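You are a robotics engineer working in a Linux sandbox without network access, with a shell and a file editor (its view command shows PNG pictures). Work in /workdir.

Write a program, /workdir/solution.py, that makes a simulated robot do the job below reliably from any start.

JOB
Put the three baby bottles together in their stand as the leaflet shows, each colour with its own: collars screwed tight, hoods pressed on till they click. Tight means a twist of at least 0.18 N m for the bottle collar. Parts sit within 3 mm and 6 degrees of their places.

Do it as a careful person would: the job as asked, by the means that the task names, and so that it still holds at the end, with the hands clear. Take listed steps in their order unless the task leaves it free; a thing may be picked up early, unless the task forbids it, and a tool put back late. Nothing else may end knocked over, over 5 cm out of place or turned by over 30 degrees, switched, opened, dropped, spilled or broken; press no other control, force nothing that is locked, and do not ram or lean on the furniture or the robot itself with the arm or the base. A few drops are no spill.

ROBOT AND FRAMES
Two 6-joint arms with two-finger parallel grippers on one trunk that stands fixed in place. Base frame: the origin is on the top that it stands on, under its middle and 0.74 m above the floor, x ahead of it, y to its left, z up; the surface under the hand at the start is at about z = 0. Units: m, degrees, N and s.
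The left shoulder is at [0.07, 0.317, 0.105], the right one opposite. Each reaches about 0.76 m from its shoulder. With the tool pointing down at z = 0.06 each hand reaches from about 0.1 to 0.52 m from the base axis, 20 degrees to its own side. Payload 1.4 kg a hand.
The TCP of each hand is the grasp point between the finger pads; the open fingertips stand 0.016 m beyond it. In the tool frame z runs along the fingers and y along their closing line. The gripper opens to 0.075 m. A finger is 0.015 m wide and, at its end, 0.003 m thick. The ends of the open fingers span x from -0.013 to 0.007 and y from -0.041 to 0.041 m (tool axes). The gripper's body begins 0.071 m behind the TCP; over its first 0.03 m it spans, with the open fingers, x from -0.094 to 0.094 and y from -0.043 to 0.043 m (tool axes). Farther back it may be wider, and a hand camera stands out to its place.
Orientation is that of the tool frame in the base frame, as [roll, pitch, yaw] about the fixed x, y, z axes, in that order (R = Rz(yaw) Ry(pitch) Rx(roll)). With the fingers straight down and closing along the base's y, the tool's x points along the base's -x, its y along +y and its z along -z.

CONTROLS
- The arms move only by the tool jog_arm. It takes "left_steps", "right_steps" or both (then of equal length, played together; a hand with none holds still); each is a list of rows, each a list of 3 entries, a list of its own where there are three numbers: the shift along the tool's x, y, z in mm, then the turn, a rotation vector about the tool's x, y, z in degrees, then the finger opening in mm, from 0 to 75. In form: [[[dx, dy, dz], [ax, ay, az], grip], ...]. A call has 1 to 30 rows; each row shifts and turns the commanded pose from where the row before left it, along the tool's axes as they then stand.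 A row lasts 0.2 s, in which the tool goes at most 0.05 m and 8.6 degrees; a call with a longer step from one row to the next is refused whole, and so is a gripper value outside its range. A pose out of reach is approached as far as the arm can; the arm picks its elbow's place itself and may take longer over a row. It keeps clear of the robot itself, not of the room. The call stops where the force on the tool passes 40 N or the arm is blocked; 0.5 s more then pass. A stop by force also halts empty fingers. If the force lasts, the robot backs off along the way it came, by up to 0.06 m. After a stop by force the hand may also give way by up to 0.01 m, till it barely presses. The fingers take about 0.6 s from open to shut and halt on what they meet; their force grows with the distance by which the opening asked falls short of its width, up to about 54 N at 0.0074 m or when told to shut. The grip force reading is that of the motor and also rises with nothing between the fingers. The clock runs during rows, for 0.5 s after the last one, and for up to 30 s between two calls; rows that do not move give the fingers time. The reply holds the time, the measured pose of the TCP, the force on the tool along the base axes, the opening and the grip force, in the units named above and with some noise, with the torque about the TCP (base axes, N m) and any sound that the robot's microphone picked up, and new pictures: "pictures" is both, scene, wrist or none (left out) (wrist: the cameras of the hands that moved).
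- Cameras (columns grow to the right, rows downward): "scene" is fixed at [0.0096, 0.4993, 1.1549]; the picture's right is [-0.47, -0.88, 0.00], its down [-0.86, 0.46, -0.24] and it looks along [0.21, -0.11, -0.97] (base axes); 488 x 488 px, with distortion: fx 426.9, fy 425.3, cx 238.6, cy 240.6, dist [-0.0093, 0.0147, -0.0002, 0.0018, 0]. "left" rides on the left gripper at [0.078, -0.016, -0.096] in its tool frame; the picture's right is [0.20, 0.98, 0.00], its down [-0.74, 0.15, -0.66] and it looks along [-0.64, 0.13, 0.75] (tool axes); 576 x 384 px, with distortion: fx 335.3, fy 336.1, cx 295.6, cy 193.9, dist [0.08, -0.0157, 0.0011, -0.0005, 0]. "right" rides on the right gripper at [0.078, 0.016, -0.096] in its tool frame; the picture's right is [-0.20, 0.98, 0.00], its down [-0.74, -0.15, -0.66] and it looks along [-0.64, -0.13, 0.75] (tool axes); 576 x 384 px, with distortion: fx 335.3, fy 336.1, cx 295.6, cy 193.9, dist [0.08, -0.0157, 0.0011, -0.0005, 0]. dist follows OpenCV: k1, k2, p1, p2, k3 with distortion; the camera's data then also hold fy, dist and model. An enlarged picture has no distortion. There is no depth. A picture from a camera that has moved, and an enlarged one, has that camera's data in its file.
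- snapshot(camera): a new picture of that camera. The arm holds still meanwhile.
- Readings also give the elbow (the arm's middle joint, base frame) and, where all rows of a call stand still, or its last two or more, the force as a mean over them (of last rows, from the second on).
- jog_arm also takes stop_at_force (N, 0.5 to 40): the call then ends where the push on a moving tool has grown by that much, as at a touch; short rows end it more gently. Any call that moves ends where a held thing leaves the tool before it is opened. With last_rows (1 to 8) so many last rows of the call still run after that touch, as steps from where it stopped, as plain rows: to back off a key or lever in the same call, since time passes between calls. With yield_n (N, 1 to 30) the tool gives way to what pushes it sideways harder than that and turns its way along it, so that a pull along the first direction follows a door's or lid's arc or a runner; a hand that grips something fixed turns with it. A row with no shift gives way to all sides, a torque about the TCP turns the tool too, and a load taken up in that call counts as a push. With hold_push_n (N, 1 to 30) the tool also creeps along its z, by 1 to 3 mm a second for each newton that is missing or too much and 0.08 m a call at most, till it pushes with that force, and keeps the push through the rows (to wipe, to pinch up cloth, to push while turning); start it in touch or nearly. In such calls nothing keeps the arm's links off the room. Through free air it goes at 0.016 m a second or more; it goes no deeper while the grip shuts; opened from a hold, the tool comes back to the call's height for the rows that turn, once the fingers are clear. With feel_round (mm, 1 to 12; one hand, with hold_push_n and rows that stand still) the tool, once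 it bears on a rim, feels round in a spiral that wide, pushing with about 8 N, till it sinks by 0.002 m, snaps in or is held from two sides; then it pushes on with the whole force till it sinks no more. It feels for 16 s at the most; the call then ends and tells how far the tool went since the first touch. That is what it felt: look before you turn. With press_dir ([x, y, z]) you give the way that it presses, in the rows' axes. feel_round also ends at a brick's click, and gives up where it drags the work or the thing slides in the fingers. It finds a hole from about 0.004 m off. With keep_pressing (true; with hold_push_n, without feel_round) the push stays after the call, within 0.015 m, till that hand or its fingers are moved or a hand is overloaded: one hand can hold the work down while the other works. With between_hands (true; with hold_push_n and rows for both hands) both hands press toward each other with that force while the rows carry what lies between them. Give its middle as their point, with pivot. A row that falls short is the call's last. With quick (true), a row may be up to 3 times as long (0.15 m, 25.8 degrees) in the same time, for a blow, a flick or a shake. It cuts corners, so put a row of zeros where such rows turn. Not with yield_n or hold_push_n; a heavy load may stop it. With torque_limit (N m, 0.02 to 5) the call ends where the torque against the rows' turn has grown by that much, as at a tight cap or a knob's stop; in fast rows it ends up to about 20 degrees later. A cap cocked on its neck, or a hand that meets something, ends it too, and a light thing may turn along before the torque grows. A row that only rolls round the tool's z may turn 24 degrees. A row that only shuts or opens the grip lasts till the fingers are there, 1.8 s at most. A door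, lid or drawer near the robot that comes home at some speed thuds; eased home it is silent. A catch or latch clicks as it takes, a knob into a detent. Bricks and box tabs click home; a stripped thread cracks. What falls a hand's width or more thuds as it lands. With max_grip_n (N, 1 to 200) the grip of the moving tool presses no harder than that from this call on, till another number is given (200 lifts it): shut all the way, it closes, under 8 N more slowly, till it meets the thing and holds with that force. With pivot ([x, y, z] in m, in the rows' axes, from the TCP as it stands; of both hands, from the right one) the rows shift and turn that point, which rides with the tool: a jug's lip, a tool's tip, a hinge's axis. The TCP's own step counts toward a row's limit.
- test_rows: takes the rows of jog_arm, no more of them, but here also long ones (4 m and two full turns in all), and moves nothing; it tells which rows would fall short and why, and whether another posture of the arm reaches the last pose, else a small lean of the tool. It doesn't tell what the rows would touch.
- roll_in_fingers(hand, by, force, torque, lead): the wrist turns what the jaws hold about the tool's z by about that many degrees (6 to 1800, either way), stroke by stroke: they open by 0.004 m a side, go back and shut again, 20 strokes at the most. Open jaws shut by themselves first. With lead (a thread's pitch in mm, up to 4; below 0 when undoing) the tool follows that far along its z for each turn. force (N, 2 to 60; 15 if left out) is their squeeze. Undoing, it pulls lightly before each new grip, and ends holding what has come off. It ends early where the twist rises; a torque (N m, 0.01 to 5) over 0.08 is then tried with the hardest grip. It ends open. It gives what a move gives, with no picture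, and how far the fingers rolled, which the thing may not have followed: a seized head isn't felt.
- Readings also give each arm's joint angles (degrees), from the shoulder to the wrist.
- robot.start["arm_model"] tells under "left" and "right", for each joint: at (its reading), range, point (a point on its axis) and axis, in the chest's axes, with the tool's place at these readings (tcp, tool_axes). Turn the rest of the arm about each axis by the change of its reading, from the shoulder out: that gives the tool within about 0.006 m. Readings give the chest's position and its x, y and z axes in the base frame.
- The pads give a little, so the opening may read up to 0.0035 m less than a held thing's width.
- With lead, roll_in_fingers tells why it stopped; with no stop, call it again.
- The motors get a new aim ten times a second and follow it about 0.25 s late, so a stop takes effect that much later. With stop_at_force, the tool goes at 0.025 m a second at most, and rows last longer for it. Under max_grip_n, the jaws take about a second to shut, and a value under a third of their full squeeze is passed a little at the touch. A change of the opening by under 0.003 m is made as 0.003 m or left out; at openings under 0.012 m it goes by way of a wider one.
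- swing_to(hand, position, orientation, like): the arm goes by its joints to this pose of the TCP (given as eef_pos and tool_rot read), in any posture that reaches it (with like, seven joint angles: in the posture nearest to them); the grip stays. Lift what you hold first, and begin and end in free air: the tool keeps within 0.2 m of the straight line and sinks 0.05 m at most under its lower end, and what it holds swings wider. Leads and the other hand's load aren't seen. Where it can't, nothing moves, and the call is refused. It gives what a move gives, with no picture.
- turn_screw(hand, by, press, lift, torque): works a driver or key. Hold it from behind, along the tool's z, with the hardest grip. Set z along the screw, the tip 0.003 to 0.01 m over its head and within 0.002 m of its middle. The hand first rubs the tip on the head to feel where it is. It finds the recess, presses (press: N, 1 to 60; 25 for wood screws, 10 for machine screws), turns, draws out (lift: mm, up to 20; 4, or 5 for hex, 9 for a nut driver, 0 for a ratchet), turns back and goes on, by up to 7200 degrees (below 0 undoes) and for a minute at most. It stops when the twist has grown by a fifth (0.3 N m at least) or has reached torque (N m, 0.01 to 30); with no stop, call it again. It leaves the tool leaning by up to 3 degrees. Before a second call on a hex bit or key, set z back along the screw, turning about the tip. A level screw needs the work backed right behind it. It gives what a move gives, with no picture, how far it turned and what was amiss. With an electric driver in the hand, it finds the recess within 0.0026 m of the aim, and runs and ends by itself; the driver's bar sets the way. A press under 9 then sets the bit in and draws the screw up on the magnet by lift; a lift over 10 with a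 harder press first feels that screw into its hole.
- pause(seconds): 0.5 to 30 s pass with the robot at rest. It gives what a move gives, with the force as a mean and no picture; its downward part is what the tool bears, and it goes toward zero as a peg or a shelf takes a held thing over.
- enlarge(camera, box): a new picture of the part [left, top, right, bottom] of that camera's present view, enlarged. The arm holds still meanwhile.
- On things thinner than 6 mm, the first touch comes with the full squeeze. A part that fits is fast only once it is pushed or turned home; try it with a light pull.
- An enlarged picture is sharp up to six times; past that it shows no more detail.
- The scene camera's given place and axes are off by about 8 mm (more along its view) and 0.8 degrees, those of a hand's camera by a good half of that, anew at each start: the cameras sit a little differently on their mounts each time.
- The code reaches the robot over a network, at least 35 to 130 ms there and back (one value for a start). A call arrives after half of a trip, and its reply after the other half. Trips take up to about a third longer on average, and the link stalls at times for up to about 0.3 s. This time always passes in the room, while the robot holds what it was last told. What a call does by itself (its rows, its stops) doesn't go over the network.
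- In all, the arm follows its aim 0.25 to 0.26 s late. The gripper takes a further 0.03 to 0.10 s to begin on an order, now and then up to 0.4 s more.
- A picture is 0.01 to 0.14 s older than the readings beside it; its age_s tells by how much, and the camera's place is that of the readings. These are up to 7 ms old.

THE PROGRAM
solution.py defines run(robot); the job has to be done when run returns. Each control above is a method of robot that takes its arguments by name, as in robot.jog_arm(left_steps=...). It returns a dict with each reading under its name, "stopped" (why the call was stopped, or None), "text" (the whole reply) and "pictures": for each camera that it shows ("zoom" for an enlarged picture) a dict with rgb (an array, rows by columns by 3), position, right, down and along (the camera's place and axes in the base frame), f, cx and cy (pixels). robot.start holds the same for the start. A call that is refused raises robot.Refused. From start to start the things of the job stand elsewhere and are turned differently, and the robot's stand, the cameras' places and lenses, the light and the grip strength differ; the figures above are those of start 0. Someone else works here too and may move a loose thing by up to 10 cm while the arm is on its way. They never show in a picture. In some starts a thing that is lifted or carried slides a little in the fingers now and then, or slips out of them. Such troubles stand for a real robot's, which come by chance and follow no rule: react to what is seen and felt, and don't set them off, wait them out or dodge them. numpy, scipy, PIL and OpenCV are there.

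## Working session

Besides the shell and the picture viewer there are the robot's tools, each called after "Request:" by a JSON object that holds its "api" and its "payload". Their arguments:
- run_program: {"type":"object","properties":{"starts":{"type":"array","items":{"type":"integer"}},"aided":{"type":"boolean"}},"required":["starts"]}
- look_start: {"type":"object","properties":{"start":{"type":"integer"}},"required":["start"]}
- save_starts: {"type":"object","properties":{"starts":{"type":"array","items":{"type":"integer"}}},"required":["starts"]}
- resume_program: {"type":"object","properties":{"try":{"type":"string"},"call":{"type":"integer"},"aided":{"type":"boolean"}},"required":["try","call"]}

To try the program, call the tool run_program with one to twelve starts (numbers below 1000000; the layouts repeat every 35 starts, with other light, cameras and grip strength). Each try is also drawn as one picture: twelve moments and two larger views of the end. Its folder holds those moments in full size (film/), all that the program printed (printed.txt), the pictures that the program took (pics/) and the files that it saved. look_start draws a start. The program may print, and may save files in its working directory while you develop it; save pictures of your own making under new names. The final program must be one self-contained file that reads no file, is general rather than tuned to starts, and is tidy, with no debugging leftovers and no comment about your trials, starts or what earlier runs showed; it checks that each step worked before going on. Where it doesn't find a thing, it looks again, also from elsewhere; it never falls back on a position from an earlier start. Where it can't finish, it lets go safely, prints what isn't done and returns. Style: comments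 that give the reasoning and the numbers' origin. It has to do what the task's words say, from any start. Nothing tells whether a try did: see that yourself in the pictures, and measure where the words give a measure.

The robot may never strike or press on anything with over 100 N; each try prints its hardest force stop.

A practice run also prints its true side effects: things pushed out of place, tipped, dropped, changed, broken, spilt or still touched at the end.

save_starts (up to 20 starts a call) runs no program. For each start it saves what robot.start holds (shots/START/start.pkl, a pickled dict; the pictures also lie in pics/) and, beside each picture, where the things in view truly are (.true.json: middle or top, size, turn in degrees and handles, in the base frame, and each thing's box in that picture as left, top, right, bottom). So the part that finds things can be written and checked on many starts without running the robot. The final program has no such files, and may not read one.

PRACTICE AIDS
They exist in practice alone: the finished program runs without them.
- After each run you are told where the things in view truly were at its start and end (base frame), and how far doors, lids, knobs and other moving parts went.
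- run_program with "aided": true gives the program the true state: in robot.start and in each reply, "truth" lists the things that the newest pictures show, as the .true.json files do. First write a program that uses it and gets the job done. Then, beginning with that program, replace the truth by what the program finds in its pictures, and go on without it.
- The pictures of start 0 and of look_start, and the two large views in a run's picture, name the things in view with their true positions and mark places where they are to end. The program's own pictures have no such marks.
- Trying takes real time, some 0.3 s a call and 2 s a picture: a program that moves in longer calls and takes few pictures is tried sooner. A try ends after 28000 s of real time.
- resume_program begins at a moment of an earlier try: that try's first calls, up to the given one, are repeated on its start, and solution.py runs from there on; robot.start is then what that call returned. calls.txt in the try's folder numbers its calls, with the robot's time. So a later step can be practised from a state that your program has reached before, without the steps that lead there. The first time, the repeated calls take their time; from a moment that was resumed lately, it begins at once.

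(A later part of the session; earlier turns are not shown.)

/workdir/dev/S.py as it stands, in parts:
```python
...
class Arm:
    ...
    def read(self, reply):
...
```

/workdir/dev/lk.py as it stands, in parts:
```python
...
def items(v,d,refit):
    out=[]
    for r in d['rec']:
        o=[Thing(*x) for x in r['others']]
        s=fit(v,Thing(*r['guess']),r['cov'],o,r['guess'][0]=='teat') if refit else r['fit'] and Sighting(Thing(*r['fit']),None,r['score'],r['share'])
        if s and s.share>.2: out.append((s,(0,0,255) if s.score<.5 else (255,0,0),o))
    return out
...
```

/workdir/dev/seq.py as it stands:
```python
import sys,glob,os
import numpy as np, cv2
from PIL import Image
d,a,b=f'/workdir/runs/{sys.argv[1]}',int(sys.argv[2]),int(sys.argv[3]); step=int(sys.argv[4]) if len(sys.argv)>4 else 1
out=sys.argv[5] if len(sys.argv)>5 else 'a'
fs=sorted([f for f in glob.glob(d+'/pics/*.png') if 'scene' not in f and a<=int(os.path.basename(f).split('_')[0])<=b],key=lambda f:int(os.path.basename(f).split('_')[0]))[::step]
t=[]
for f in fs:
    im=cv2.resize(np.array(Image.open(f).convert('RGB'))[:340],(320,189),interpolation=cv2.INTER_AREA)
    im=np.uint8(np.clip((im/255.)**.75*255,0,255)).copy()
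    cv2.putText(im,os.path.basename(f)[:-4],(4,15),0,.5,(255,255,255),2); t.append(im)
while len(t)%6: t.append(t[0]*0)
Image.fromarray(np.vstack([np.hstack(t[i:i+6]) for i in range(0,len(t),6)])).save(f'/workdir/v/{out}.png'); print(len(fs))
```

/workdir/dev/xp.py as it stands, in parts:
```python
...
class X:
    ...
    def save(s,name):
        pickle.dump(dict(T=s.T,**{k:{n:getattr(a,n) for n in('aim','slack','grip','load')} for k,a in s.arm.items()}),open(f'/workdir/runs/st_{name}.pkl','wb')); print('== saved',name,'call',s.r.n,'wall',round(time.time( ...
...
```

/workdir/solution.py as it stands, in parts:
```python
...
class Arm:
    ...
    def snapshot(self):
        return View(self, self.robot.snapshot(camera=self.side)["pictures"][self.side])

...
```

View /workdir/runs/052_start2069/film.png

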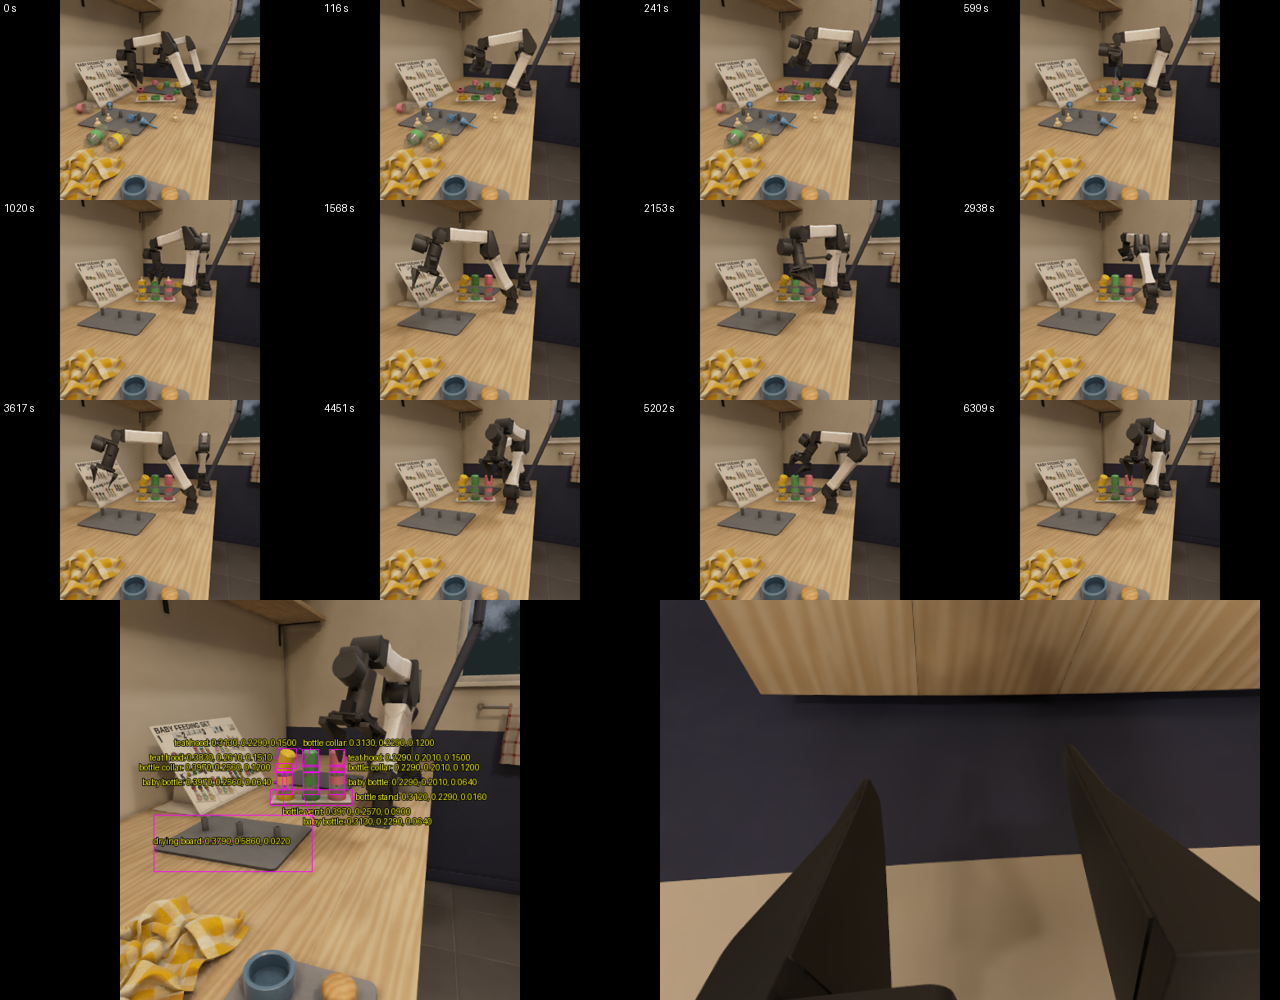

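```bash
cd /workdir; ls runs/052_start2069/pics | sort -n | head -8; python3 - <<'EOF'
import glob,os,json
fs=sorted(glob.glob('/workdir/runs/052_start2069/pics/*.json'),key=lambda f:int(os.path.basename(f).split('_')[0]))
calls=[l.split() for l in open('/workdir/runs/052_start2069/calls.txt')]
snaps=[int(c[0]) for c in calls if c[-1]=='snapshot']
fs=[f for f in fs if int(os.path.basename(f).split('_')[0])>0]
print(len(fs),len(snaps))
for f,s in zip(fs,snaps):
    if 800<s<850: print(s,os.path.basename(f))
print(open(fs[300]).read())
EOF
```

```text
000_left.json
000_left.png
000_right.json
000_right.png
000_scene.json
000_scene.png
008_left.json
008_left.png
1307 1307
801 861_right.json
806 866_right.json
808 868_right.json
811 871_left.json
815 875_left.json
821 881_left.json
823 883_left.json
826 886_left.json
828 888_left.json
830 890_left.json
834 894_left.json
836 896_left.json
838 898_left.json
840 900_left.json
842 903_left.json
844 905_left.json
846 907_left.json
848 909_left.json
{"position": [0.2781, 0.3653, 0.3799], "right": [0.8626, -0.2654, 0.4306], "down": [-0.3863, -0.8953, 0.2221], "along": [0.3266, -0.3579, -0.8747], "f": 335.3, "cx": 295.6, "cy": 193.9, "fy": 336.1, "dist": [0.08, -0.0157, 0.0011, -0.0005, 0], "model": "radial", "age_s": 0.027}
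```

```bash
cd /workdir; python3 dev/seq.py 052_start2069 866 925 1 a; python3 - <<'EOF'
import numpy as np
from PIL import Image
d='/workdir/runs/052_start2069/pics/'
t=[np.array(Image.open(d+f'{n}_left.png').convert('RGB')) for n in (881,883,886,888,890,894)]
Image.fromarray(np.vstack([np.hstack(t[:3]),np.hstack(t[3:])])).save('/workdir/v/b.png')
EOF
```

```text
25
```

View /workdir/v/a.png

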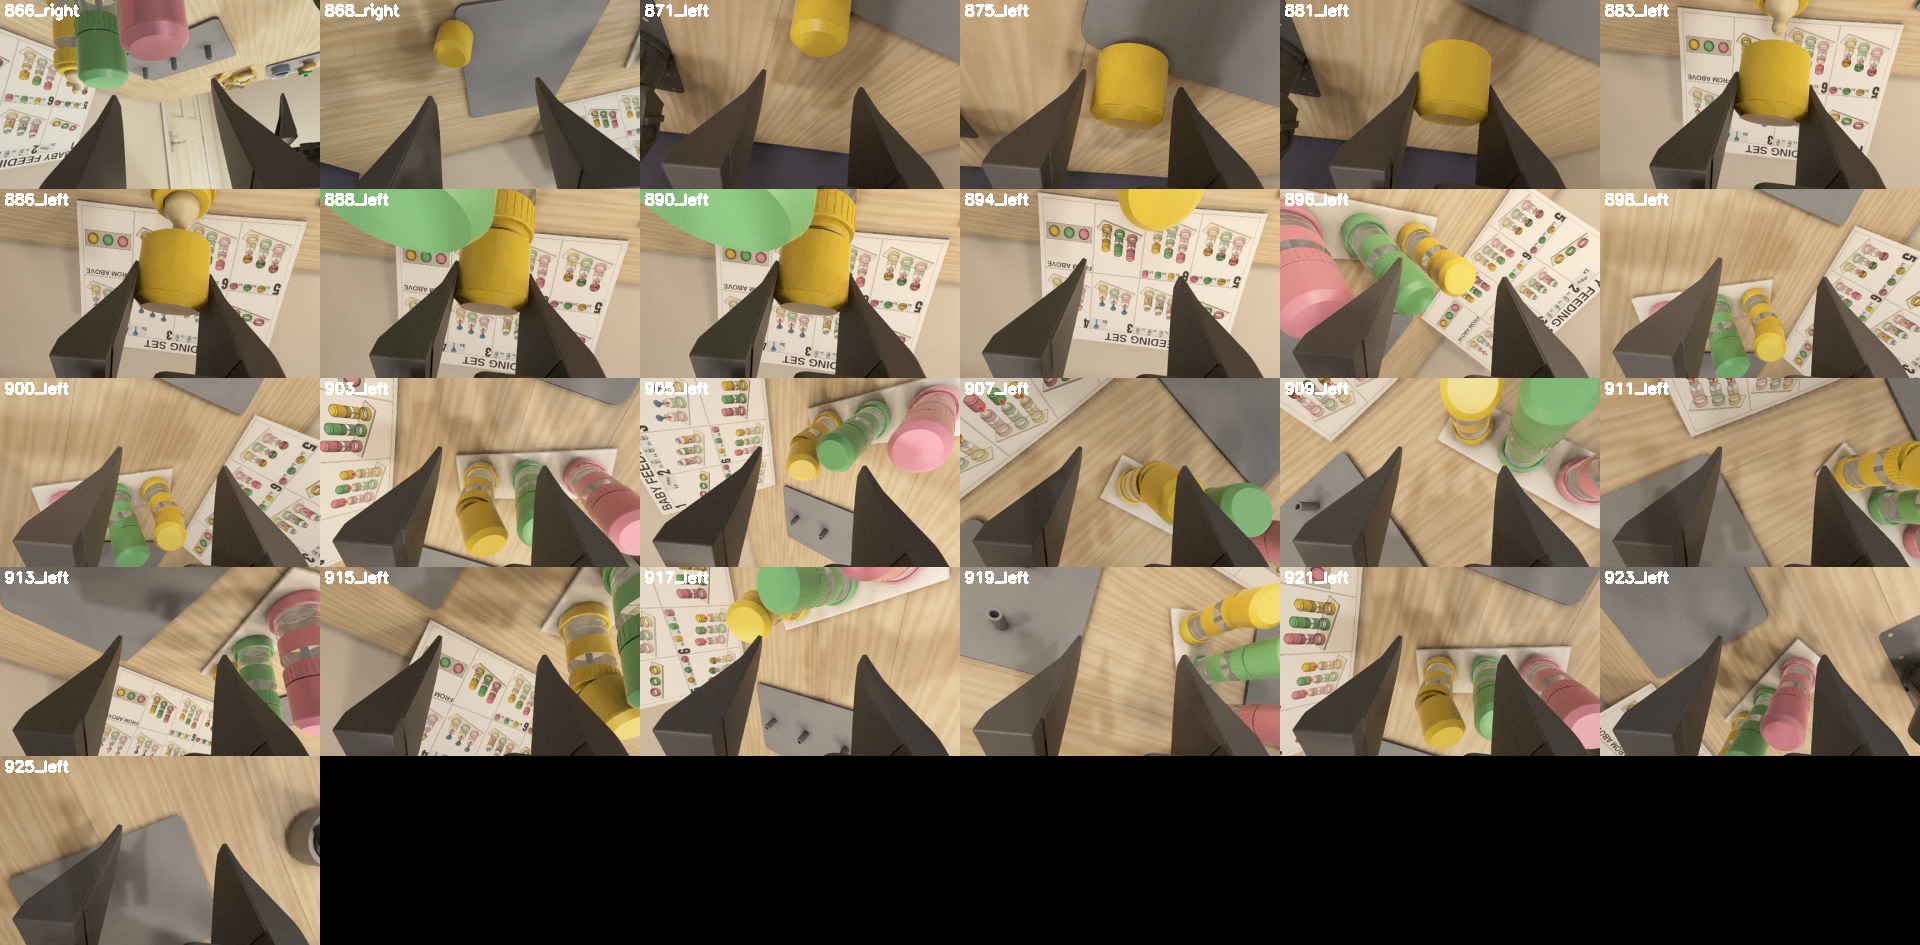

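View /workdir/v/b.png

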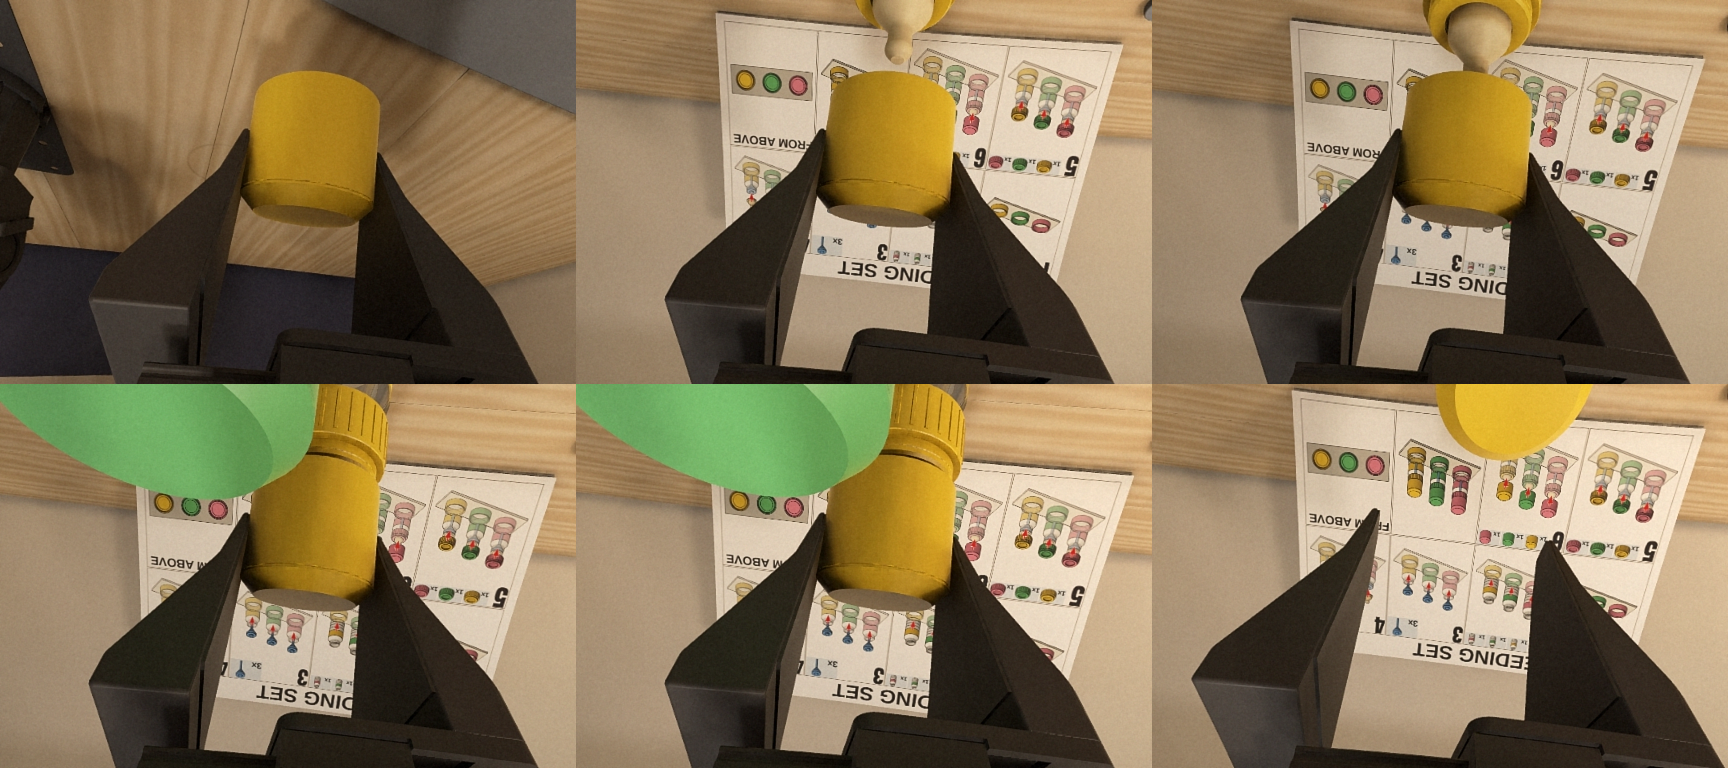

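```bash
cd /workdir; cat src/15_parts.py src/17_hand.py src/40_plan.py src/47_hold.py
```

```text
# ------------------------------------------------------------------------------ the parts
# Every part is a solid of revolution. OUTLINE: (radius, height) in mm up its opaque skin,
# measured on enlarged pictures. BULK: cylinders (radius, from, to) in mm that enclose it.
# A part's place is the middle of its foot, its axis points to its top.

OUTLINE = {
    "bottle": [(26, 54.7), (26, 82.6)],              # the rest of it is clear plastic
    "vent": [(0, 0), (3, 0), (4, 1), (4, 47.3), (15, 66.8), (15, 71), (18.4, 71), (18.4, 79.3),
             (8.6, 79.3), (8.6, 83), (0, 83)],
    "teat": [(0, 0), (18.5, 0), (18.5, 2.5), (13.8, 2.5), (13.8, 10.2), (12.9, 13), (6.4, 20.6),
             (5.2, 24), (6.2, 31.5), (5.6, 33.8), (3, 36.6), (0, 37)],
    "collar": [(20, 0), (25.4, 0), (26.1, 1.2), (26.1, 18.8), (25.5, 19.4), (22.3, 19.4), (22.5, 25.7),
               (21.6, 26.7), (14.5, 26.7), (14.5, 24.7), (20, 24.7), (20, 0)],
    "hood": [(0, 45), (23, 45), (23, 0), (25.8, 0), (25.8, 40.7), (19.8, 46.6), (0, 46.6)],
    "ring": [(26.5, 0), (31, 0), (31, 23), (27.7, 23), (26.5, 21.4), (26.5, 0)]}
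# A bottle's clear wall pales what lies behind it, so it counts as hiding that.
COVER = {**OUTLINE, "bottle": [(0, 0), (25.5, 0), (26, 85), (18.5, 98), (18.5, 110), (0, 110)]}
PRINTED = {"bottle": [(25.75, 15.4), (25.75, 27.8), (25.75, 40.2)]}       # the measuring lines
BULK = {"bottle": [(26, 0, 92), (19, 92, 110)], "vent": [(4.5, 0, 50), (11, 50, 61), (18.5, 61, 83)],
        "teat": [(18.5, 0, 2.5), (14, 0, 17), (6.5, 17, 37)], "collar": [(26.1, 0, 27)],
        "hood": [(26, 0, 47)], "ring": [(31, -8, 23)]}
MIDDLE = {"bottle": .0687, "vent": .062, "teat": .01, "collar": .013, "hood": .023, "ring": .012}    # of what shows
LYING = {"vent": 78, "teat": 113}                   # tilt of those that rest on their flange and their tip
COLOURS = ("green", "pink", "yellow")
KINDS = {"pink": ("ring", "bottle", "collar", "hood"), "green": ("ring", "bottle", "collar", "hood"),
         "yellow": ("ring", "bottle", "collar", "hood"), "blue": ("vent",), "beige": ("teat",)}
PEG_TOP, PEG_RADIUS, PEG_PITCH = .044, .0085, .105  # the three drying pegs on one of the boards
BOARD = .008                                        # thickness of the boards and the stand's plate


class Thing:
    """A part in some frame: the base's, a camera's, or the tool's if an arm is its holder."""

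    def __init__(self, kind, colour, place, axis, dent=0 * UP):
        self.kind, self.colour, self.place, self.axis = kind, colour, place, axis
        self.dent = dent                            # a grip flattens rubber along this, by its length squared
        self.holder, self.seated = None, False
        self.credit = 0                             # grows with each sighting, drops with each miss
        self.best = 0                               # its best score in any picture
        self.sense = 0                              # evidence that it is this way round
        self.rested = False                         # whether the filter knows that it touches the table

    def __str__(self):
        return f"{self.colour} {self.kind}"

    def at(self, height):
        return self.place + height * self.axis

    def middle(self):
        return self.at(MIDDLE[self.kind])

    def axes(self):
        return (np.eye(3) - np.outer(self.dent, self.dent)) @ frame(self.axis)

    def state(self):
        return np.r_[self.place, self.axis]

    def nudge(self, change):
        self.place, self.axis = self.place + change[:3], unit(self.axis + change[3:])

    def carried(self, p, R):
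        """The same part, seen from outside a frame that stands at p, R."""
        return Thing(self.kind, self.colour, p + R @ self.place, R @ self.axis, R @ self.dent)

    def within(self, p, R):
        return self.carried(-R.T @ p, R.T)

    def reversed(self):
        return Thing(self.kind, self.colour, self.at(2 * MIDDLE[self.kind]), -self.axis)

    def lowest(self):
        """Radius and height of the rim that comes nearest the table, and that rim's lowest z."""
        r, h = np.array(COVER[self.kind]).T / 1000
        z = self.place[2] + h * self.axis[2] - r * np.hypot(*self.axis[:2])
        return r[z.argmin()], h[z.argmin()], z.min()

    def highest(self):
        return -Thing(self.kind, self.colour, -self.place, -self.axis).lowest()[2]

    def spread(self, shift, tilt):
        """Covariance of the state for these likely shifts (m) and tilts (rad) about the middle."""
        lever = np.vstack([-MIDDLE[self.kind] * np.eye(3), np.eye(3)])
        covariance = lever @ (tilt ** 2 * (np.eye(3) - np.outer(self.axis, self.axis)) + 1e-8 * np.eye(3)) @ lever.T
        covariance[:3, :3] += np.diag(np.square(shift) * np.ones(3))
        return covariance


# ------------------------------------------------------------------------------ the hand's shape

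# Sections through a finger in mm, from its outline in the hand's pictures: z, least and most x,
# and how far its inner and outer face lie beyond half the opening.
FINGER = np.array([(16, -5.1, 6, 0, 2.7), (9.4, -11.7, 6, 0, 3.9), (-10.9, -30.2, 6.1, .9, 7.5),
                   (-48.6, -66.2, 6, 3.6, 23.3), (-57, -90, 7, 3, 27)])


def finger_pieces():
    """A finger as two convex wedges."""
    corners = np.array([[(x1, y0, z), (x1, y1, z), (x0, y0, z), (x0, min(y0 + 3, y1), z)]
                        for z, x0, x1, y0, y1 in FINGER]) / 1000
    return [ConvexHull(piece.reshape(-1, 3)) for piece in (corners[:3], corners[2:])]


def finger_balls():
    balls = []
    for z in (14.5, 10.5, 5, -2, -10, -20, -33, -48, -59):
        x0, x1, y0, y1 = (np.interp(-z, -FINGER[:, 0], FINGER[:, i]) for i in (1, 2, 3, 4))
        r = (y1 - y0) / 2
        count = int((x1 - x0 - 2 * r) / max(5, 1.5 * r)) + 2
        balls += [(x, y0 + r, z, r) for x in np.linspace(x0 + r, x1 - r, count)]
    return np.array(balls) / 1000


FINGER_PIECES, FINGER_BALLS = finger_pieces(), finger_balls()
OPEN = .075


def behind_fingers(eye, points, opening):
    """Which of the points the fingers hide from the eye; all in tool axes."""
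    hidden = np.zeros(len(points), bool)
    for flip in ([1, 1, 1], [1, -1, 1]):
        for piece in FINGER_PIECES:
            normals, offsets = piece.equations[:, :3], piece.equations[:, 3] - .0008
            outside = normals @ (eye * flip - [0, opening / 2, 0]) + offsets
            rate = ((points - eye) * flip) @ normals.T
            cross = -outside / np.where(rate == 0, 1e-12, rate)
            enter, leave = np.where(rate < 0, cross, 0).max(1), np.where(rate >= 0, cross, 1).min(1)
            hidden |= enter < np.minimum(leave, 1)
    return hidden


def part_balls(part):
    return np.array([(*part.at(h / 1000), 1.1 * r / 1000) for r, low, high in BULK[part.kind]
                     for h in np.linspace(low + r / 2, high - r / 2, int((high - low) / max(r, 12)) + 1)])


def hand_balls(side, opening, load=None):
    """Fingers, body, camera stalk and whatever is held (a Thing in tool axes): rows x, y, z, r."""
    y = .016 if side == "right" else -.016
    finger = FINGER_BALLS + [0, opening / 2, 0, 0]
    balls = [finger, finger * [1, -1, 1, 1],
             [(x, s * .028, -.075, .018) for x in (-.078, -.044, -.01) for s in (-1, 0, 1)],
             [(-.044, 0, z, .045) for z in (-.11, -.14, -.17)],
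             [(.082, y, -.1, .019), (.055, y / 2, -.11, .016), (.025, 0, -.115, .018)]]
    return np.concatenate(balls + ([part_balls(load)] if load else []))


# ------------------------------------------------------------------------------ keeping clear
# The hand is a heap of balls in tool axes, the things in the room are cylinders.

LINK = .045                                         # half the thickness of the arm's links
PARKED = {"left": rad([75, -25, 105, 80, 0, 0]), "right": rad([-75, -25, 105, 80, 0, 0])}     # folded, facing out


def link_balls(foot, q):
    """Both sides of the shoulder, points along the upper arm and the forearm, the wrist, and the motor
    that stands 9 cm out from it."""
    points, axes, _ = chain(foot, q)
    along = np.array([.25, .5, .75, 1])[:, None]
    balls = [points[..., 1:2, :] + [[-.02], [.02]] * axes[..., 1:2, :]]
    balls += [points[..., i, None, :] * (1 - along) + points[..., i + 1, None, :] * along for i in (1, 2)]
    return np.concatenate(balls + [points[..., 4:5, :] - [[0], [.06]] * axes[..., 4:5, :]], -2)


def guarded(gap):
    """What a gap to the robot itself is worth: its own guard now and then stops a move up to 3 cm short."""
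    return gap - .012 * ramp(gap, .006, .03)


class Room:
    """What an arm has to keep clear of: things, pegs (x, y), rods of the robot (end, end, radius), the
    leaflet (x of its foot, least and most y), the wall on the right (its y) and all below the floor."""

    def __init__(self, things, pegs=(), rods=(), leaflet=(np.inf, 0, 0), wall=-np.inf, floor=0):
        rows = [(*t.at((low + high) / 2000), *t.axis, r / 1000, (high - low) / 2000)
                for t in things for r, low, high in BULK[t.kind]]
        rows += [(*peg, PEG_TOP / 2, *UP, PEG_RADIUS + .002, PEG_TOP / 2) for peg in pegs]
        rows += [(*(a + b) / 2, *unit(b - a), r, norm(b - a) / 2) for a, b, r in rods]
        self.of_robot = np.arange(len(rows)) >= len(rows) - len(rods)
        self.solids, self.leaflet, self.wall, self.floor = np.array(rows), leaflet, wall, floor

    def gap(self, points, radii, most=.035):
        """The least free space (up to `most`) round each set of balls in a stack; not the floor's."""
        x_foot, y_low, y_high = self.leaflet
        x, y, z = np.moveaxis(points, -1, 0)
        # The leaflet leans back by 30 degrees and is 0.27 m high; the back wall is 0.17 m behind its foot.
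        gaps = np.maximum(np.maximum((x_foot - x) * .87 + z * .5, z - .28), np.maximum(y_low - y, y - y_high))
        gaps = np.minimum(gaps, np.minimum(x_foot + .15 - x, y - self.wall))
        gaps = np.minimum(gaps - radii, most).reshape(-1)
        flat, radii = points.reshape(-1, 3), np.broadcast_to(radii, x.shape).reshape(-1)
        reach = np.hypot(self.solids[:, 6], self.solids[:, 7]) + most + .012
        near = ((self.solids[:, :3] > flat.min(0) - LINK - reach[:, None])
                & (self.solids[:, :3] < flat.max(0) + LINK + reach[:, None])).all(1)
        solids, reach = self.solids[near], reach[near]
        apart = (flat * flat).sum(1)[:, None] - 2 * flat @ solids[:, :3].T + (solids[:, :3] ** 2).sum(1)
        i, j = np.nonzero(apart < (reach + radii[:, None]) ** 2)
        v, solid = flat[i] - solids[j, :3], solids[j]
        h = (v * solid[:, 3:6]).sum(1)
        out, over = np.sqrt(np.maximum(apart[i, j] - h * h, 0)) - solid[:, 6], abs(h) - solid[:, 7]
        d = np.minimum(np.maximum(out, over), 0) + np.hypot(np.maximum(out, 0), np.maximum(over, 0)) - radii[i]
        np.minimum.at(gaps, i, np.where(self.of_robot[near][j], guarded(d), d))
        return gaps.reshape(x.shape).min(-1)

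    def gap_at(self, foot, q, balls):
        """Free space round arm and hand in each of these postures, also to the floor and the arm itself."""
        if len(q) > 200:
            return np.r_[self.gap_at(foot, q[:200], balls), self.gap_at(foot, q[200:], balls)]
        p, R = forward(foot, q)
        hand, links = p[:, None] + balls[:, :3] @ R.swapaxes(1, 2), link_balls(foot, q)
        own = np.min([norm(hand - links[:, k, None], axis=-1) for k in range(5)], 0) - .05 - balls[:, 3]
        links = links[:, 4:]
        # The fingertips have to come down to the table; `ease` sees to it that they stay above.
        low = hand[..., 2] + .02 * (norm(balls[:, :3], axis=1) < .06)
        height = np.minimum((low - balls[:, 3]).min(1), links[..., 2].min(1) - LINK) - self.floor
        around = self.gap(np.concatenate([hand, links], 1), np.r_[balls[:, 3], [LINK] * links.shape[1]])
        return np.min([guarded(own).min(1), height, around], 0)


def steps_between(q0, q1, shift, angle):
    """Postures on the joints' straight way, no farther apart than a shift and a turn of the tool."""
    fine = np.linspace(0, 1, 25)
    p, R = forward(0, q0 + fine[:, None] * (q1 - q0))
    cost = np.maximum(norm(np.diff(p, axis=0), axis=1) / shift,
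                      norm(turn_of(R[:-1].swapaxes(1, 2) @ R[1:]), axis=1) / angle)
    cost = np.r_[0, np.cumsum(np.maximum(cost, abs(q1 - q0).max() / 24 / (1.5 * angle)) + 1e-9)]
    t = np.interp(np.linspace(0, cost[-1], int(cost[-1]) + 2), cost, fine)
    return q0 + t[1:, None] * (q1 - q0)


def route(arm, q1, room, margin=.025):
    """Corners of a way with `margin` of free space; near its ends, with what the ends have."""
    q0, foot, balls = arm.posture(), arm.foot(), arm.balls()
    ends = room.gap_at(foot, np.array([q0, q1]), balls)
    tips = forward(foot, np.array([q0, q1]))[0]

    def clear(a, b):
        q = steps_between(a, b, .015, .1)
        away = norm(forward(foot, q)[0][:, None] - tips, axis=-1)
        needed = np.minimum((ends - .002 + .2 * away).min(1), margin)
        return all((room.gap_at(foot, q[i::3], balls) >= needed[i::3]).all() for i in range(min(3, len(q))))

    if clear(q0, q1):
        return [q1]
    # Corners are drawn round the straight way, with the arm more or less folded and raised.
    along, folded, stray = CHANCE.uniform(size=(3, 1000, 1))
    corners = q0 + np.clip(1.4 * along - .2, 0, 1) * (q1 - q0)
    corners += folded ** 2 * (PARKED[arm.side] - corners) * [0, 1, 1, .5, 0, 0]
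    corners += stray * CHANCE.normal([0, -.2, -.15, -.1, 0, 0], [.25, .35, .35, .4, .25, .25], corners.shape)
    corners = corners[arm.leeway(corners) > .05]
    corners = corners[room.gap_at(foot, corners, balls) > margin]
    detours = norm(corners - q0, axis=1) + norm(corners - q1, axis=1)
    trees = [[q0]], [[q1]]                          # the free ways found so far from either end
    for q in corners[np.argsort(detours + CHANCE.exponential(.3, len(corners)))][:200]:
        ways = []
        for tree in trees:
            near = sorted(tree[1:], key=lambda way: norm(way[-1] - q) + .3 * len(way))[:2]
            ways.append(next((way + [q] for way in tree[:1] + near if clear(way[-1], q)), []))
            tree += [ways[-1]] * bool(ways[-1])
        if all(ways):
            return ways[0][1:] + ways[1][-2::-1]
    if margin > .02:
        return route(arm, q1, room, .012)
    raise Trouble(f"no free way for the {arm.side} arm")


# ------------------------------------------------------------------------------ ways to hold a part
# A grip is the part's pose in tool axes. The jaws close across its axis, which passes between the
# pads at `height` and is leant against the tool by some angle: at 0 the tool comes straight from
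# above, at positive leans its camera hangs low beside the part and sees it from the side.

Handling = namedtuple("Handling", "heights lowest force leans best seat clear entry drop")
# heights: where it may be gripped (m), best first. Gripped below `lowest`, it can't be put in its seat.
# force: of the grip (N), gentle on rubber and thin plastic.
# leans, best: the leans (degrees) at which the part is put in its seat, and the one preferred.
# seat: its foot's height over the ring's or bottle's. Over that seat: the height at which it clears
# what stands there, at which it enters its close fit, and at which it is let go (below 0: pushed).
# The fingertips stand up to 9 mm below a vent's flange, so it is let go before they meet the
# bottle's mouth, and its cone guides it in.
HANDLING = {"bottle": Handling((.068, .045, .016), .038, 20, (10, 60), 18, .001, .036, .022, -.002),
            "vent": Handling((.075, .036, .012), .06, 15, (-70, 70), 35, .0405, .078, .014, .01),
            "teat": Handling((.031,), 0, 12, (10, 50), 25, .1195, .018, .004, 0),
            "collar": Handling((.0135, .005), 0, 30, (10, 45), 25, .1045, .059, .0175, -.002),
            "hood": Handling((.028, .038, .007), .018, 20, (10, 50), 25, .118, .046, .007, -.003)}
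PADS = np.array([-.002, 0, .007])                   # the middle of the fingers' flat ends
TIPS = np.array([.005, 0, .016])                    # their leading edge
SPARE, SNUG = .017, .009                            # the jaws open this much wider than the part; in a nook, this
LIFT = .05                                          # parts are neared and lifted over this height
AZIMUTHS = rad(np.arange(0, 360, 10))
FEASIBLE = .15                                      # see `ease`: 1.5 degrees of joint, 2 mm of space


def grip_on(part, lean, height=None, pads=PADS):
    axis = about(1, rad(lean)) @ -UP
    return Thing(part.kind, part.colour, pads - (height or HANDLING[part.kind].heights[0]) * axis, axis)


def lean_of(grip):
    return deg(np.arctan2(-grip.axis[0], -grip.axis[2]))


def height_of(grip):
    return (PADS - grip.place) @ grip.axis


def width_of(grip):
    bulk = BULK[grip.kind]
    return 2 * next((r for r, _, top in bulk if 1000 * height_of(grip) < top), bulk[-1][0]) / 1000


def fits_hand(grip):
    """Whether the part keeps clear of the palm, and of the fingers where it is wider than at the pads."""
    balls = hand_balls("left", width_of(grip))
    return Room([grip]).gap(balls[:, :3], balls[:, 3]) > -.0015


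def lowest_finger(R, opening):
    """How far the fingers reach below the TCP."""
    balls = FINGER_BALLS + [0, opening / 2, 0, 0]
    return (balls[:, 3] + abs(R[..., 2, 1:2]) * balls[:, 1] - R[..., 2, ::2] @ balls[:, :3:2].T).max(-1)


def tool_for(grip, place, axis, R):
    """The tool's pose, turned as little from R as may be, that has the gripped part at this pose."""
    R = swing(R @ grip.axis, axis) @ R
    return place - R @ grip.place, R


def upward(R):
    """The nearest way to straight up that leaves a part midway between open jaws."""
    return unit(UP - R[..., 1] * R[..., 2:, 1])


def ease(arm, room, grip, places, axes, rise, opening=None):
    """How easily the hand has this grip on a part at these poses, and `rise` above them, for each
    turn round the part's axis: 1 with 10 degrees of each joint and 15 mm of space to spare, 0 with
    none. Returns that and the tool's axes."""
    R = frame(axes)[:, None] @ about(2, AZIMUTHS) @ swing(grip.axis, UP)
    p = places[:, None] - R @ grip.place
    postures = [inverse(arm.foot(), p + lift * upward(R), R) for lift in (0, rise)]
    score = np.minimum(*map(arm.leeway, postures)) / rad(10)
    score = np.minimum(score, (.6 - abs(R[..., 2, 1])) / .15)       # jaws within 35 degrees of level
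    opening = width_of(grip) + SPARE if opening is None else opening
    shut = hand_balls(arm.side, width_of(grip))[:2 * len(FINGER_BALLS)]      # nothing else may come between
    # Where the fingers would reach below the part they can grip it up to 5 mm higher.
    bottoms = np.array([[Thing(grip.kind, None, *pose).lowest()[2]] for pose in zip(places, axes)])
    score = np.minimum(score, (p[..., 2] - lowest_finger(R, opening) - bottoms + .006) / .006)
    hand = hand_balls(arm.side, opening)
    for q, balls in zip(postures, (np.r_[hand, shut], hand)):
        possible = score > FEASIBLE
        if possible.any():
            gaps = room.gap_at(arm.foot(), q[possible], balls)
            score[possible] = np.minimum(score[possible], gaps / .015)
    for q in arm.shunned:
        halved = np.minimum(score, (np.minimum(score, 1) + FEASIBLE) / 2)
        score = np.where(norm(postures[1] - q, axis=-1) < .4, halved, score)
    score = np.where(arm.bars(np.array(postures)).any(0), 0, score)
    # Among easy ones, the roomier is taken, with level jaws, a straight wrist and an elbow not quite folded.
    elbow, wrist = np.nan_to_num(postures[0][..., 2]), np.nan_to_num(postures[0][..., 4])
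    folded = ramp(elbow, rad(130), rad(150))
    liking = .05 * np.minimum(score, 2) - .3 * abs(R[..., 2, 1]) - .1 * abs(wrist) - .2 * folded
    return np.clip(score, 0, 1) * (1 + liking), R


def lookouts(arm):
    """Postures, drawn at random, in which the camera looks down past raised fingers."""
    q = CHANCE.uniform(rad([-110, -35, 50, 25, -55, -110]), rad([110, 55, 135, 82, 55, 110]), (60000, 6))
    p, R = forward(arm.foot(), q)
    eye, looking = p + R @ arm.mount[0], R @ arm.mount[1][:, 2]
    return q[(looking[:, 2] < -.45) & (p[:, 2] > .16) & (eye[:, 2] > .19) & (eye[:, 2] < .38)][:2500]
```

```bash
cd /workdir; cat src/45_arm.py; ls dev dev/exp; cat dev/peek.py 2>/dev/null
```

```text
# ------------------------------------------------------------------------------ driving an arm

# Measured on the joints: their stiffness (N m/rad), how far friction makes each trail its aim
# (a little under the mean, so as never to overdo it), and the most that it is off in free air.
STIFFNESS = np.array([350, 350, 350, 20, 12, 10])
FRICTION = rad([.03, .13, .1, .42, .36, .44])
SLOP = rad([.7, .8, 1, 1.4, 1, 1.1])


class Arm:
    """One arm. Poses and postures are the true ones, that is the readings put right by `faults`."""

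    def __init__(self, robot, side):
        self.robot, self.side = robot, side
        self.faults = np.zeros(len(FAULT_SPREAD))
        self.faults[PLAY] = USUAL_PLAY
        self.slack = np.zeros(6)                    # which flank of its play each joint rests on
        self.drag = np.zeros(6)                     # which way its motor pulls against friction
        self.grip, self.heard, self.halt, self.wood = OPEN, "", None, None
        self.load, self.gripped = None, None        # the held part, and its pose when it was gripped
        self.goal, self.shunned = None, []          # the posture that it works at, and those that led to trouble
        self.barred = []                            # postures at which its guard or a collision has stopped it
        self.read(robot.start)
        self.aim = self.motors.copy()               # the posture that the motors were last given
        p, R = forward(BASE[side], self.motors)
        place, axes = camera_pose(robot.start["pictures"][side])
        self.mount = R.T @ (place - p), R.T @ axes

    def read(self, reply):
        self.reply = reply
        self.heard += str(reply.get("heard") or "")
        j = self.reading("joint angles")
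        self.motors = rad([j[0], j[1], j[3], j[4], j[5] - 90, j[6]])
        if self.side == "left":
            self.motors *= [-1, 1, 1, 1, -1, -1]
        # The pose is given more finely than the joint angles are.
        fine = inverse(BASE[self.side], self.reading("eef_pos"),
                       Rotation.from_euler("xyz", rad(self.reading("tool_rot"))).as_matrix())
        if abs(fine - self.motors).max() < .003:
            self.motors = fine
        self.opening = float(self.reading("opening"))

    def reading(self, name):
        return np.array(self.reply[f"{self.side}_{name}"])

    def posture(self):
        return self.motors + joint_error(self.motors, self.slack, self.faults)

    def foot(self, faults=None):
        return BASE[self.side] + (self.faults if faults is None else faults)[..., FOOT]

    def pose(self):
        return forward(self.foot(), self.posture())

    def camera(self, faults=None):
        """The camera's true place and axes on the tool."""
        faults = self.faults if faults is None else faults
        return self.mount[0] + faults[..., MOUNT_SHIFT], turn(faults[..., MOUNT_TURN]) @ self.mount[1]

    def snapshot(self):
        return View(self, self.robot.snapshot(camera=self.side)["pictures"][self.side])

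    def motors_for(self, q):
        return q - joint_error(q - self.faults[OFFSET], 0, self.faults)

    def leeway(self, q):
        """How far (rad) each posture of a stack is from the ends of the joints; -1 if there is none."""
        m = q - self.faults[OFFSET]
        room = np.minimum(m - LOWEST[self.side], HIGHEST[self.side] - m)
        room[..., 2] = np.minimum(room[..., 2], m[..., 2] - FOREARM_BEND - rad(12))     # arm stretched
        return np.nan_to_num(room.min(-1), nan=-1)

    def bars(self, q):
        """Which postures of a stack are near one at which it has been stopped."""
        return (norm(q[..., None, :] - np.reshape(self.barred, (-1, 6)), axis=-1) < .3).any(-1)

    def balls(self):
        return hand_balls(self.side, max(self.opening, self.grip), self.load)

    def play(self, aims, rest=2, **options):
        """Send the motors through these postures; True if nothing stopped them."""
        way, before = [self.aim], self.motors
        for aim in aims:
            if np.isnan(aim).any():
                raise Trouble(f"the {self.side} arm does not reach")
            way += list(steps_between(way[-1], aim, .048, rad(8.3)))
        way = np.array(way + rest * way[-1:])
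        p, R = forward(0, way)
        back = R[:-1].swapaxes(1, 2)
        rows = [[shift.tolist(), angle.tolist(), 1000 * self.grip] for shift, angle in
                zip(1000 * apply(back, np.diff(p, axis=0)), deg(turn_of(back @ R[1:])))]
        for first in range(0, len(rows), 30):
            try:
                self.read(self.robot.jog_arm(**{f"{self.side}_steps": rows[first:first + 30]}, **options))
            except self.robot.Refused as refusal:
                self.aim = way[first]
                raise Trouble(f"the robot refused a move: {refusal}")
            self.halt = self.reply["stopped"] or "out of reach" * ("out of reach" in self.reply["text"])
            if self.halt:
                break
        if "row's line" in self.halt:               # after a touch the aim stays on the way, else it is the posture
            way = np.linspace(way[:-1], way[1:], 16, axis=1).reshape(-1, 6)
            way = way[:1 + norm(forward(0, way)[0] - forward(0, self.motors)[0], axis=1).argmin()]
        elif self.halt:
            way = self.motors[None]
        for step in np.diff(way, axis=0):
            self.drag = np.clip(self.drag + step / FRICTION, -1, 1)
        self.aim, self.drag = way[-1], self.drag * (len(way) > 1)
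        # A joint rests on the flank that its last sizeable move pushed it to.
        way = np.array([before, *way[1:]])
        for j in range(6):
            far = np.nonzero(abs(way[:, j] - self.motors[j]) > SLOP[j])[0]
            moved = self.motors[j] - way[far[-1] if len(far) else 0, j]
            self.slack[j] = np.clip(self.slack[j] - moved / rad(.12), -1, 1)
        return not self.halt

    def expect(self, through):
        if not through:
            raise Trouble(f"the {self.side} arm was {self.halt}")

    def follow(self, corners):
        """Go through true postures in free air, each joint straight from one to the next."""
        aims = [self.aim]
        for q in corners:
            aims += list(steps_between(aims[-1], self.motors_for(q), .046, rad(8)))
        # Half steps at both ends keep the start and the stop soft.
        if len(aims) > 3:
            aims = [aims[0], .6 * aims[0] + .4 * aims[1], *aims[1:-1], .3 * aims[-2] + .7 * aims[-1], aims[-1]]
        self.expect(self.play(aims[1:]))
        self.rebase()

    def rebase(self):
        """Rows are steps from an aim that no reading tells, and a stop blurs it. In free air it leads
        the motors by about their friction, so the idea of it is drawn that way."""
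        self.aim = self.aim - .6 * (self.aim - self.motors - FRICTION * self.drag)

    def slide(self, p, R, step=.015, **options):
        """Move straight to a pose, `step` in each row; True if nothing stopped it."""
        now, (p0, R0) = self.posture(), self.pose()
        w = turn_of(R @ R0.T)
        t = np.linspace(0, 1, int(max(norm(p - p0) / step, norm(w) / min(6 * step, .12))) + 2)[1:, None]
        q = inverse(self.foot(), p0 + t * (p - p0), turn(t * w) @ R0)
        if self.leeway(q).min() < -.02:
            raise Trouble(f"the {self.side} arm does not reach")
        # The motors' lag behind their aim is carried along, or the tool would swerve by as much,
        # and a joint that turns back first has to cross its friction and its play.
        lag, sense = self.aim - self.motors_for(now), np.sign(np.diff(q, axis=0, prepend=now[None]))
        crossing = FRICTION * (sense - self.drag) + self.faults[PLAY] * (sense + self.slack)
        lag = lag + t * (np.clip(lag, -SLOP, SLOP) - lag) + crossing * ramp(abs(q - now), rad(.03), rad(.15))
        return self.play(self.motors_for(q) + lag, **options)

    def settle(self, p, R, within=.0009, tries=4):
        """Slide to a pose again and again, till the readings say that the tool is there. Every move
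        lands some 0.4 mm off at random, so the height, which matters least, is judged mildly."""
        for _ in range(tries):
            now, R_now = self.pose()
            if norm((now - p) * [1, 1, .4]) < within and norm(turn_of(R_now.T @ R)) < 20 * within:
                break
            self.expect(self.slide(p, R, .012, rest=1))

    def yielding(self, q, point, force):
        """How far the joints give in these postures while a point on the tool pushes down. Aiming
        beyond by just that makes the push upright; a deeper aim alone would push along the hand."""
        p, R = forward(self.foot(), q)
        return -force * jacobian(self.foot(), q, p + R @ point)[..., 2] / STIFFNESS

    def set_grip(self, opening, force=200):
        """The jaws may begin late and overshoot on rubber, so this waits till they stand still."""
        self.grip = opening
        self.play([], max_grip_n=force)
        for _ in range(3):
            before = self.opening
            if opening > .02 and abs(before - opening) < .002:
                break
            self.play([], rest=1)
            if abs(before - self.opening) < .0005:
                break
dev:
S.py
__pycache__
aims.py
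audit.py
base.py
cache.py
cl.py
disc.py
ed.py
ends.py
err.py
exp
fing.py
foll.py
hello.py
hits.py
hits2.py
kin0.py
lk.py
mk.py
mont.py
moved.py
msgs.py
ov.py
peek.py
phantom.py
plan.py
plan2.py
plan3.py
plan4.py
pp.sh
prof.py
reach.py
replay.py
seated.py
sees.py
seq.py
stiff.py
stops.py
sv.py
t.py
t2.py
tb.py
tb.sh
tb_make.py
tb_show.py
teat_make.py
teat_show.py
teat_test.py
teats.py
tr.sh
truths.py
tx.py
vis0.py
wrap.py
xp.py

dev/exp:
bybase.py
deny.py
drop.py
escape.py
guard.py
noise.py
plate.py
poke.py
shove.py
squash.py
stand.py
stop.py
def run(robot):
    r=robot.snapshot(camera='scene'); l=robot.snapshot(camera='left')
    print({k:v for k,v in robot.start.items() if k.startswith('left') or k in('time_s','stopped')})
    for x in (r,l):
        for t in x.get('truth',[]):
            if t['name'].split()[-1] in('stand','bottle','vent'): print(t['name'],t['centre'],t.get('yaw'),t.get('tilt'))
```

```bash
cd /workdir; cp solution.py old/solution_run052.py; cat > dev/peek.py <<'EOF'
import numpy as np
from PIL import Image
def run(robot):
    print(robot.start.get('text','')[:900])
    r=robot.snapshot(camera='scene'); l=robot.snapshot(camera='left')
    for x in (r,l):
        for t in x.get('truth',[]):
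            if t['name'].split()[-1] in('stand','hood','collar'): print({k:v for k,v in t.items() if k not in ('size','handles')})
    p=r['pictures']['scene']; R=np.array([p['right'],p['down'],p['along']]); L=R@(np.array([.35,.25,.17])-p['position'])
    u,v=L[:2]/L[2]*p['f']+[p['cx'],p['cy']]
    z=robot.enlarge(camera='scene',box=[int(u-45),int(v-45),int(u+45),int(v+45)])
    Image.fromarray(z['pictures']['zoom']['rgb']).save('zoom_mine.png')
EOF
cp dev/peek.py solution.py; for n in 883 886 888 890 894; do cat runs/052_start2069/pics/${n}_left.json | cut -c1-170; echo; done
```

```text
{"position": [0.2684, 0.2609, 0.2541], "right": [-0.0067, 0.9949, -0.1011], "down": [0.2363, 0.0998, 0.9666], "along": [0.9717, -0.0173, -0.2357], "f": 335.3, "cx": 295.6

{"position": [0.2692, 0.2594, 0.2349], "right": [-0.0046, 0.9935, -0.114], "down": [0.2253, 0.1121, 0.9678], "along": [0.9743, -0.0212, -0.2244], "f": 335.3, "cx": 295.6,

{"position": [0.2691, 0.2599, 0.2004], "right": [-0.0065, 0.9929, -0.1186], "down": [0.2286, 0.117, 0.9664], "along": [0.9735, -0.0208, -0.2278], "f": 335.3, "cx": 295.6,

{"position": [0.27, 0.2601, 0.1996], "right": [-0.0079, 0.9932, -0.1163], "down": [0.2233, 0.1151, 0.9679], "along": [0.9747, -0.0184, -0.2227], "f": 335.3, "cx": 295.6, 

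{"position": [0.2701, 0.2604, 0.249], "right": [-0.0111, 0.9935, -0.1134], "down": [0.2224, 0.1129, 0.9684], "along": [0.9749, -0.0145, -0.2222], "f": 335.3, "cx": 295.6,
```

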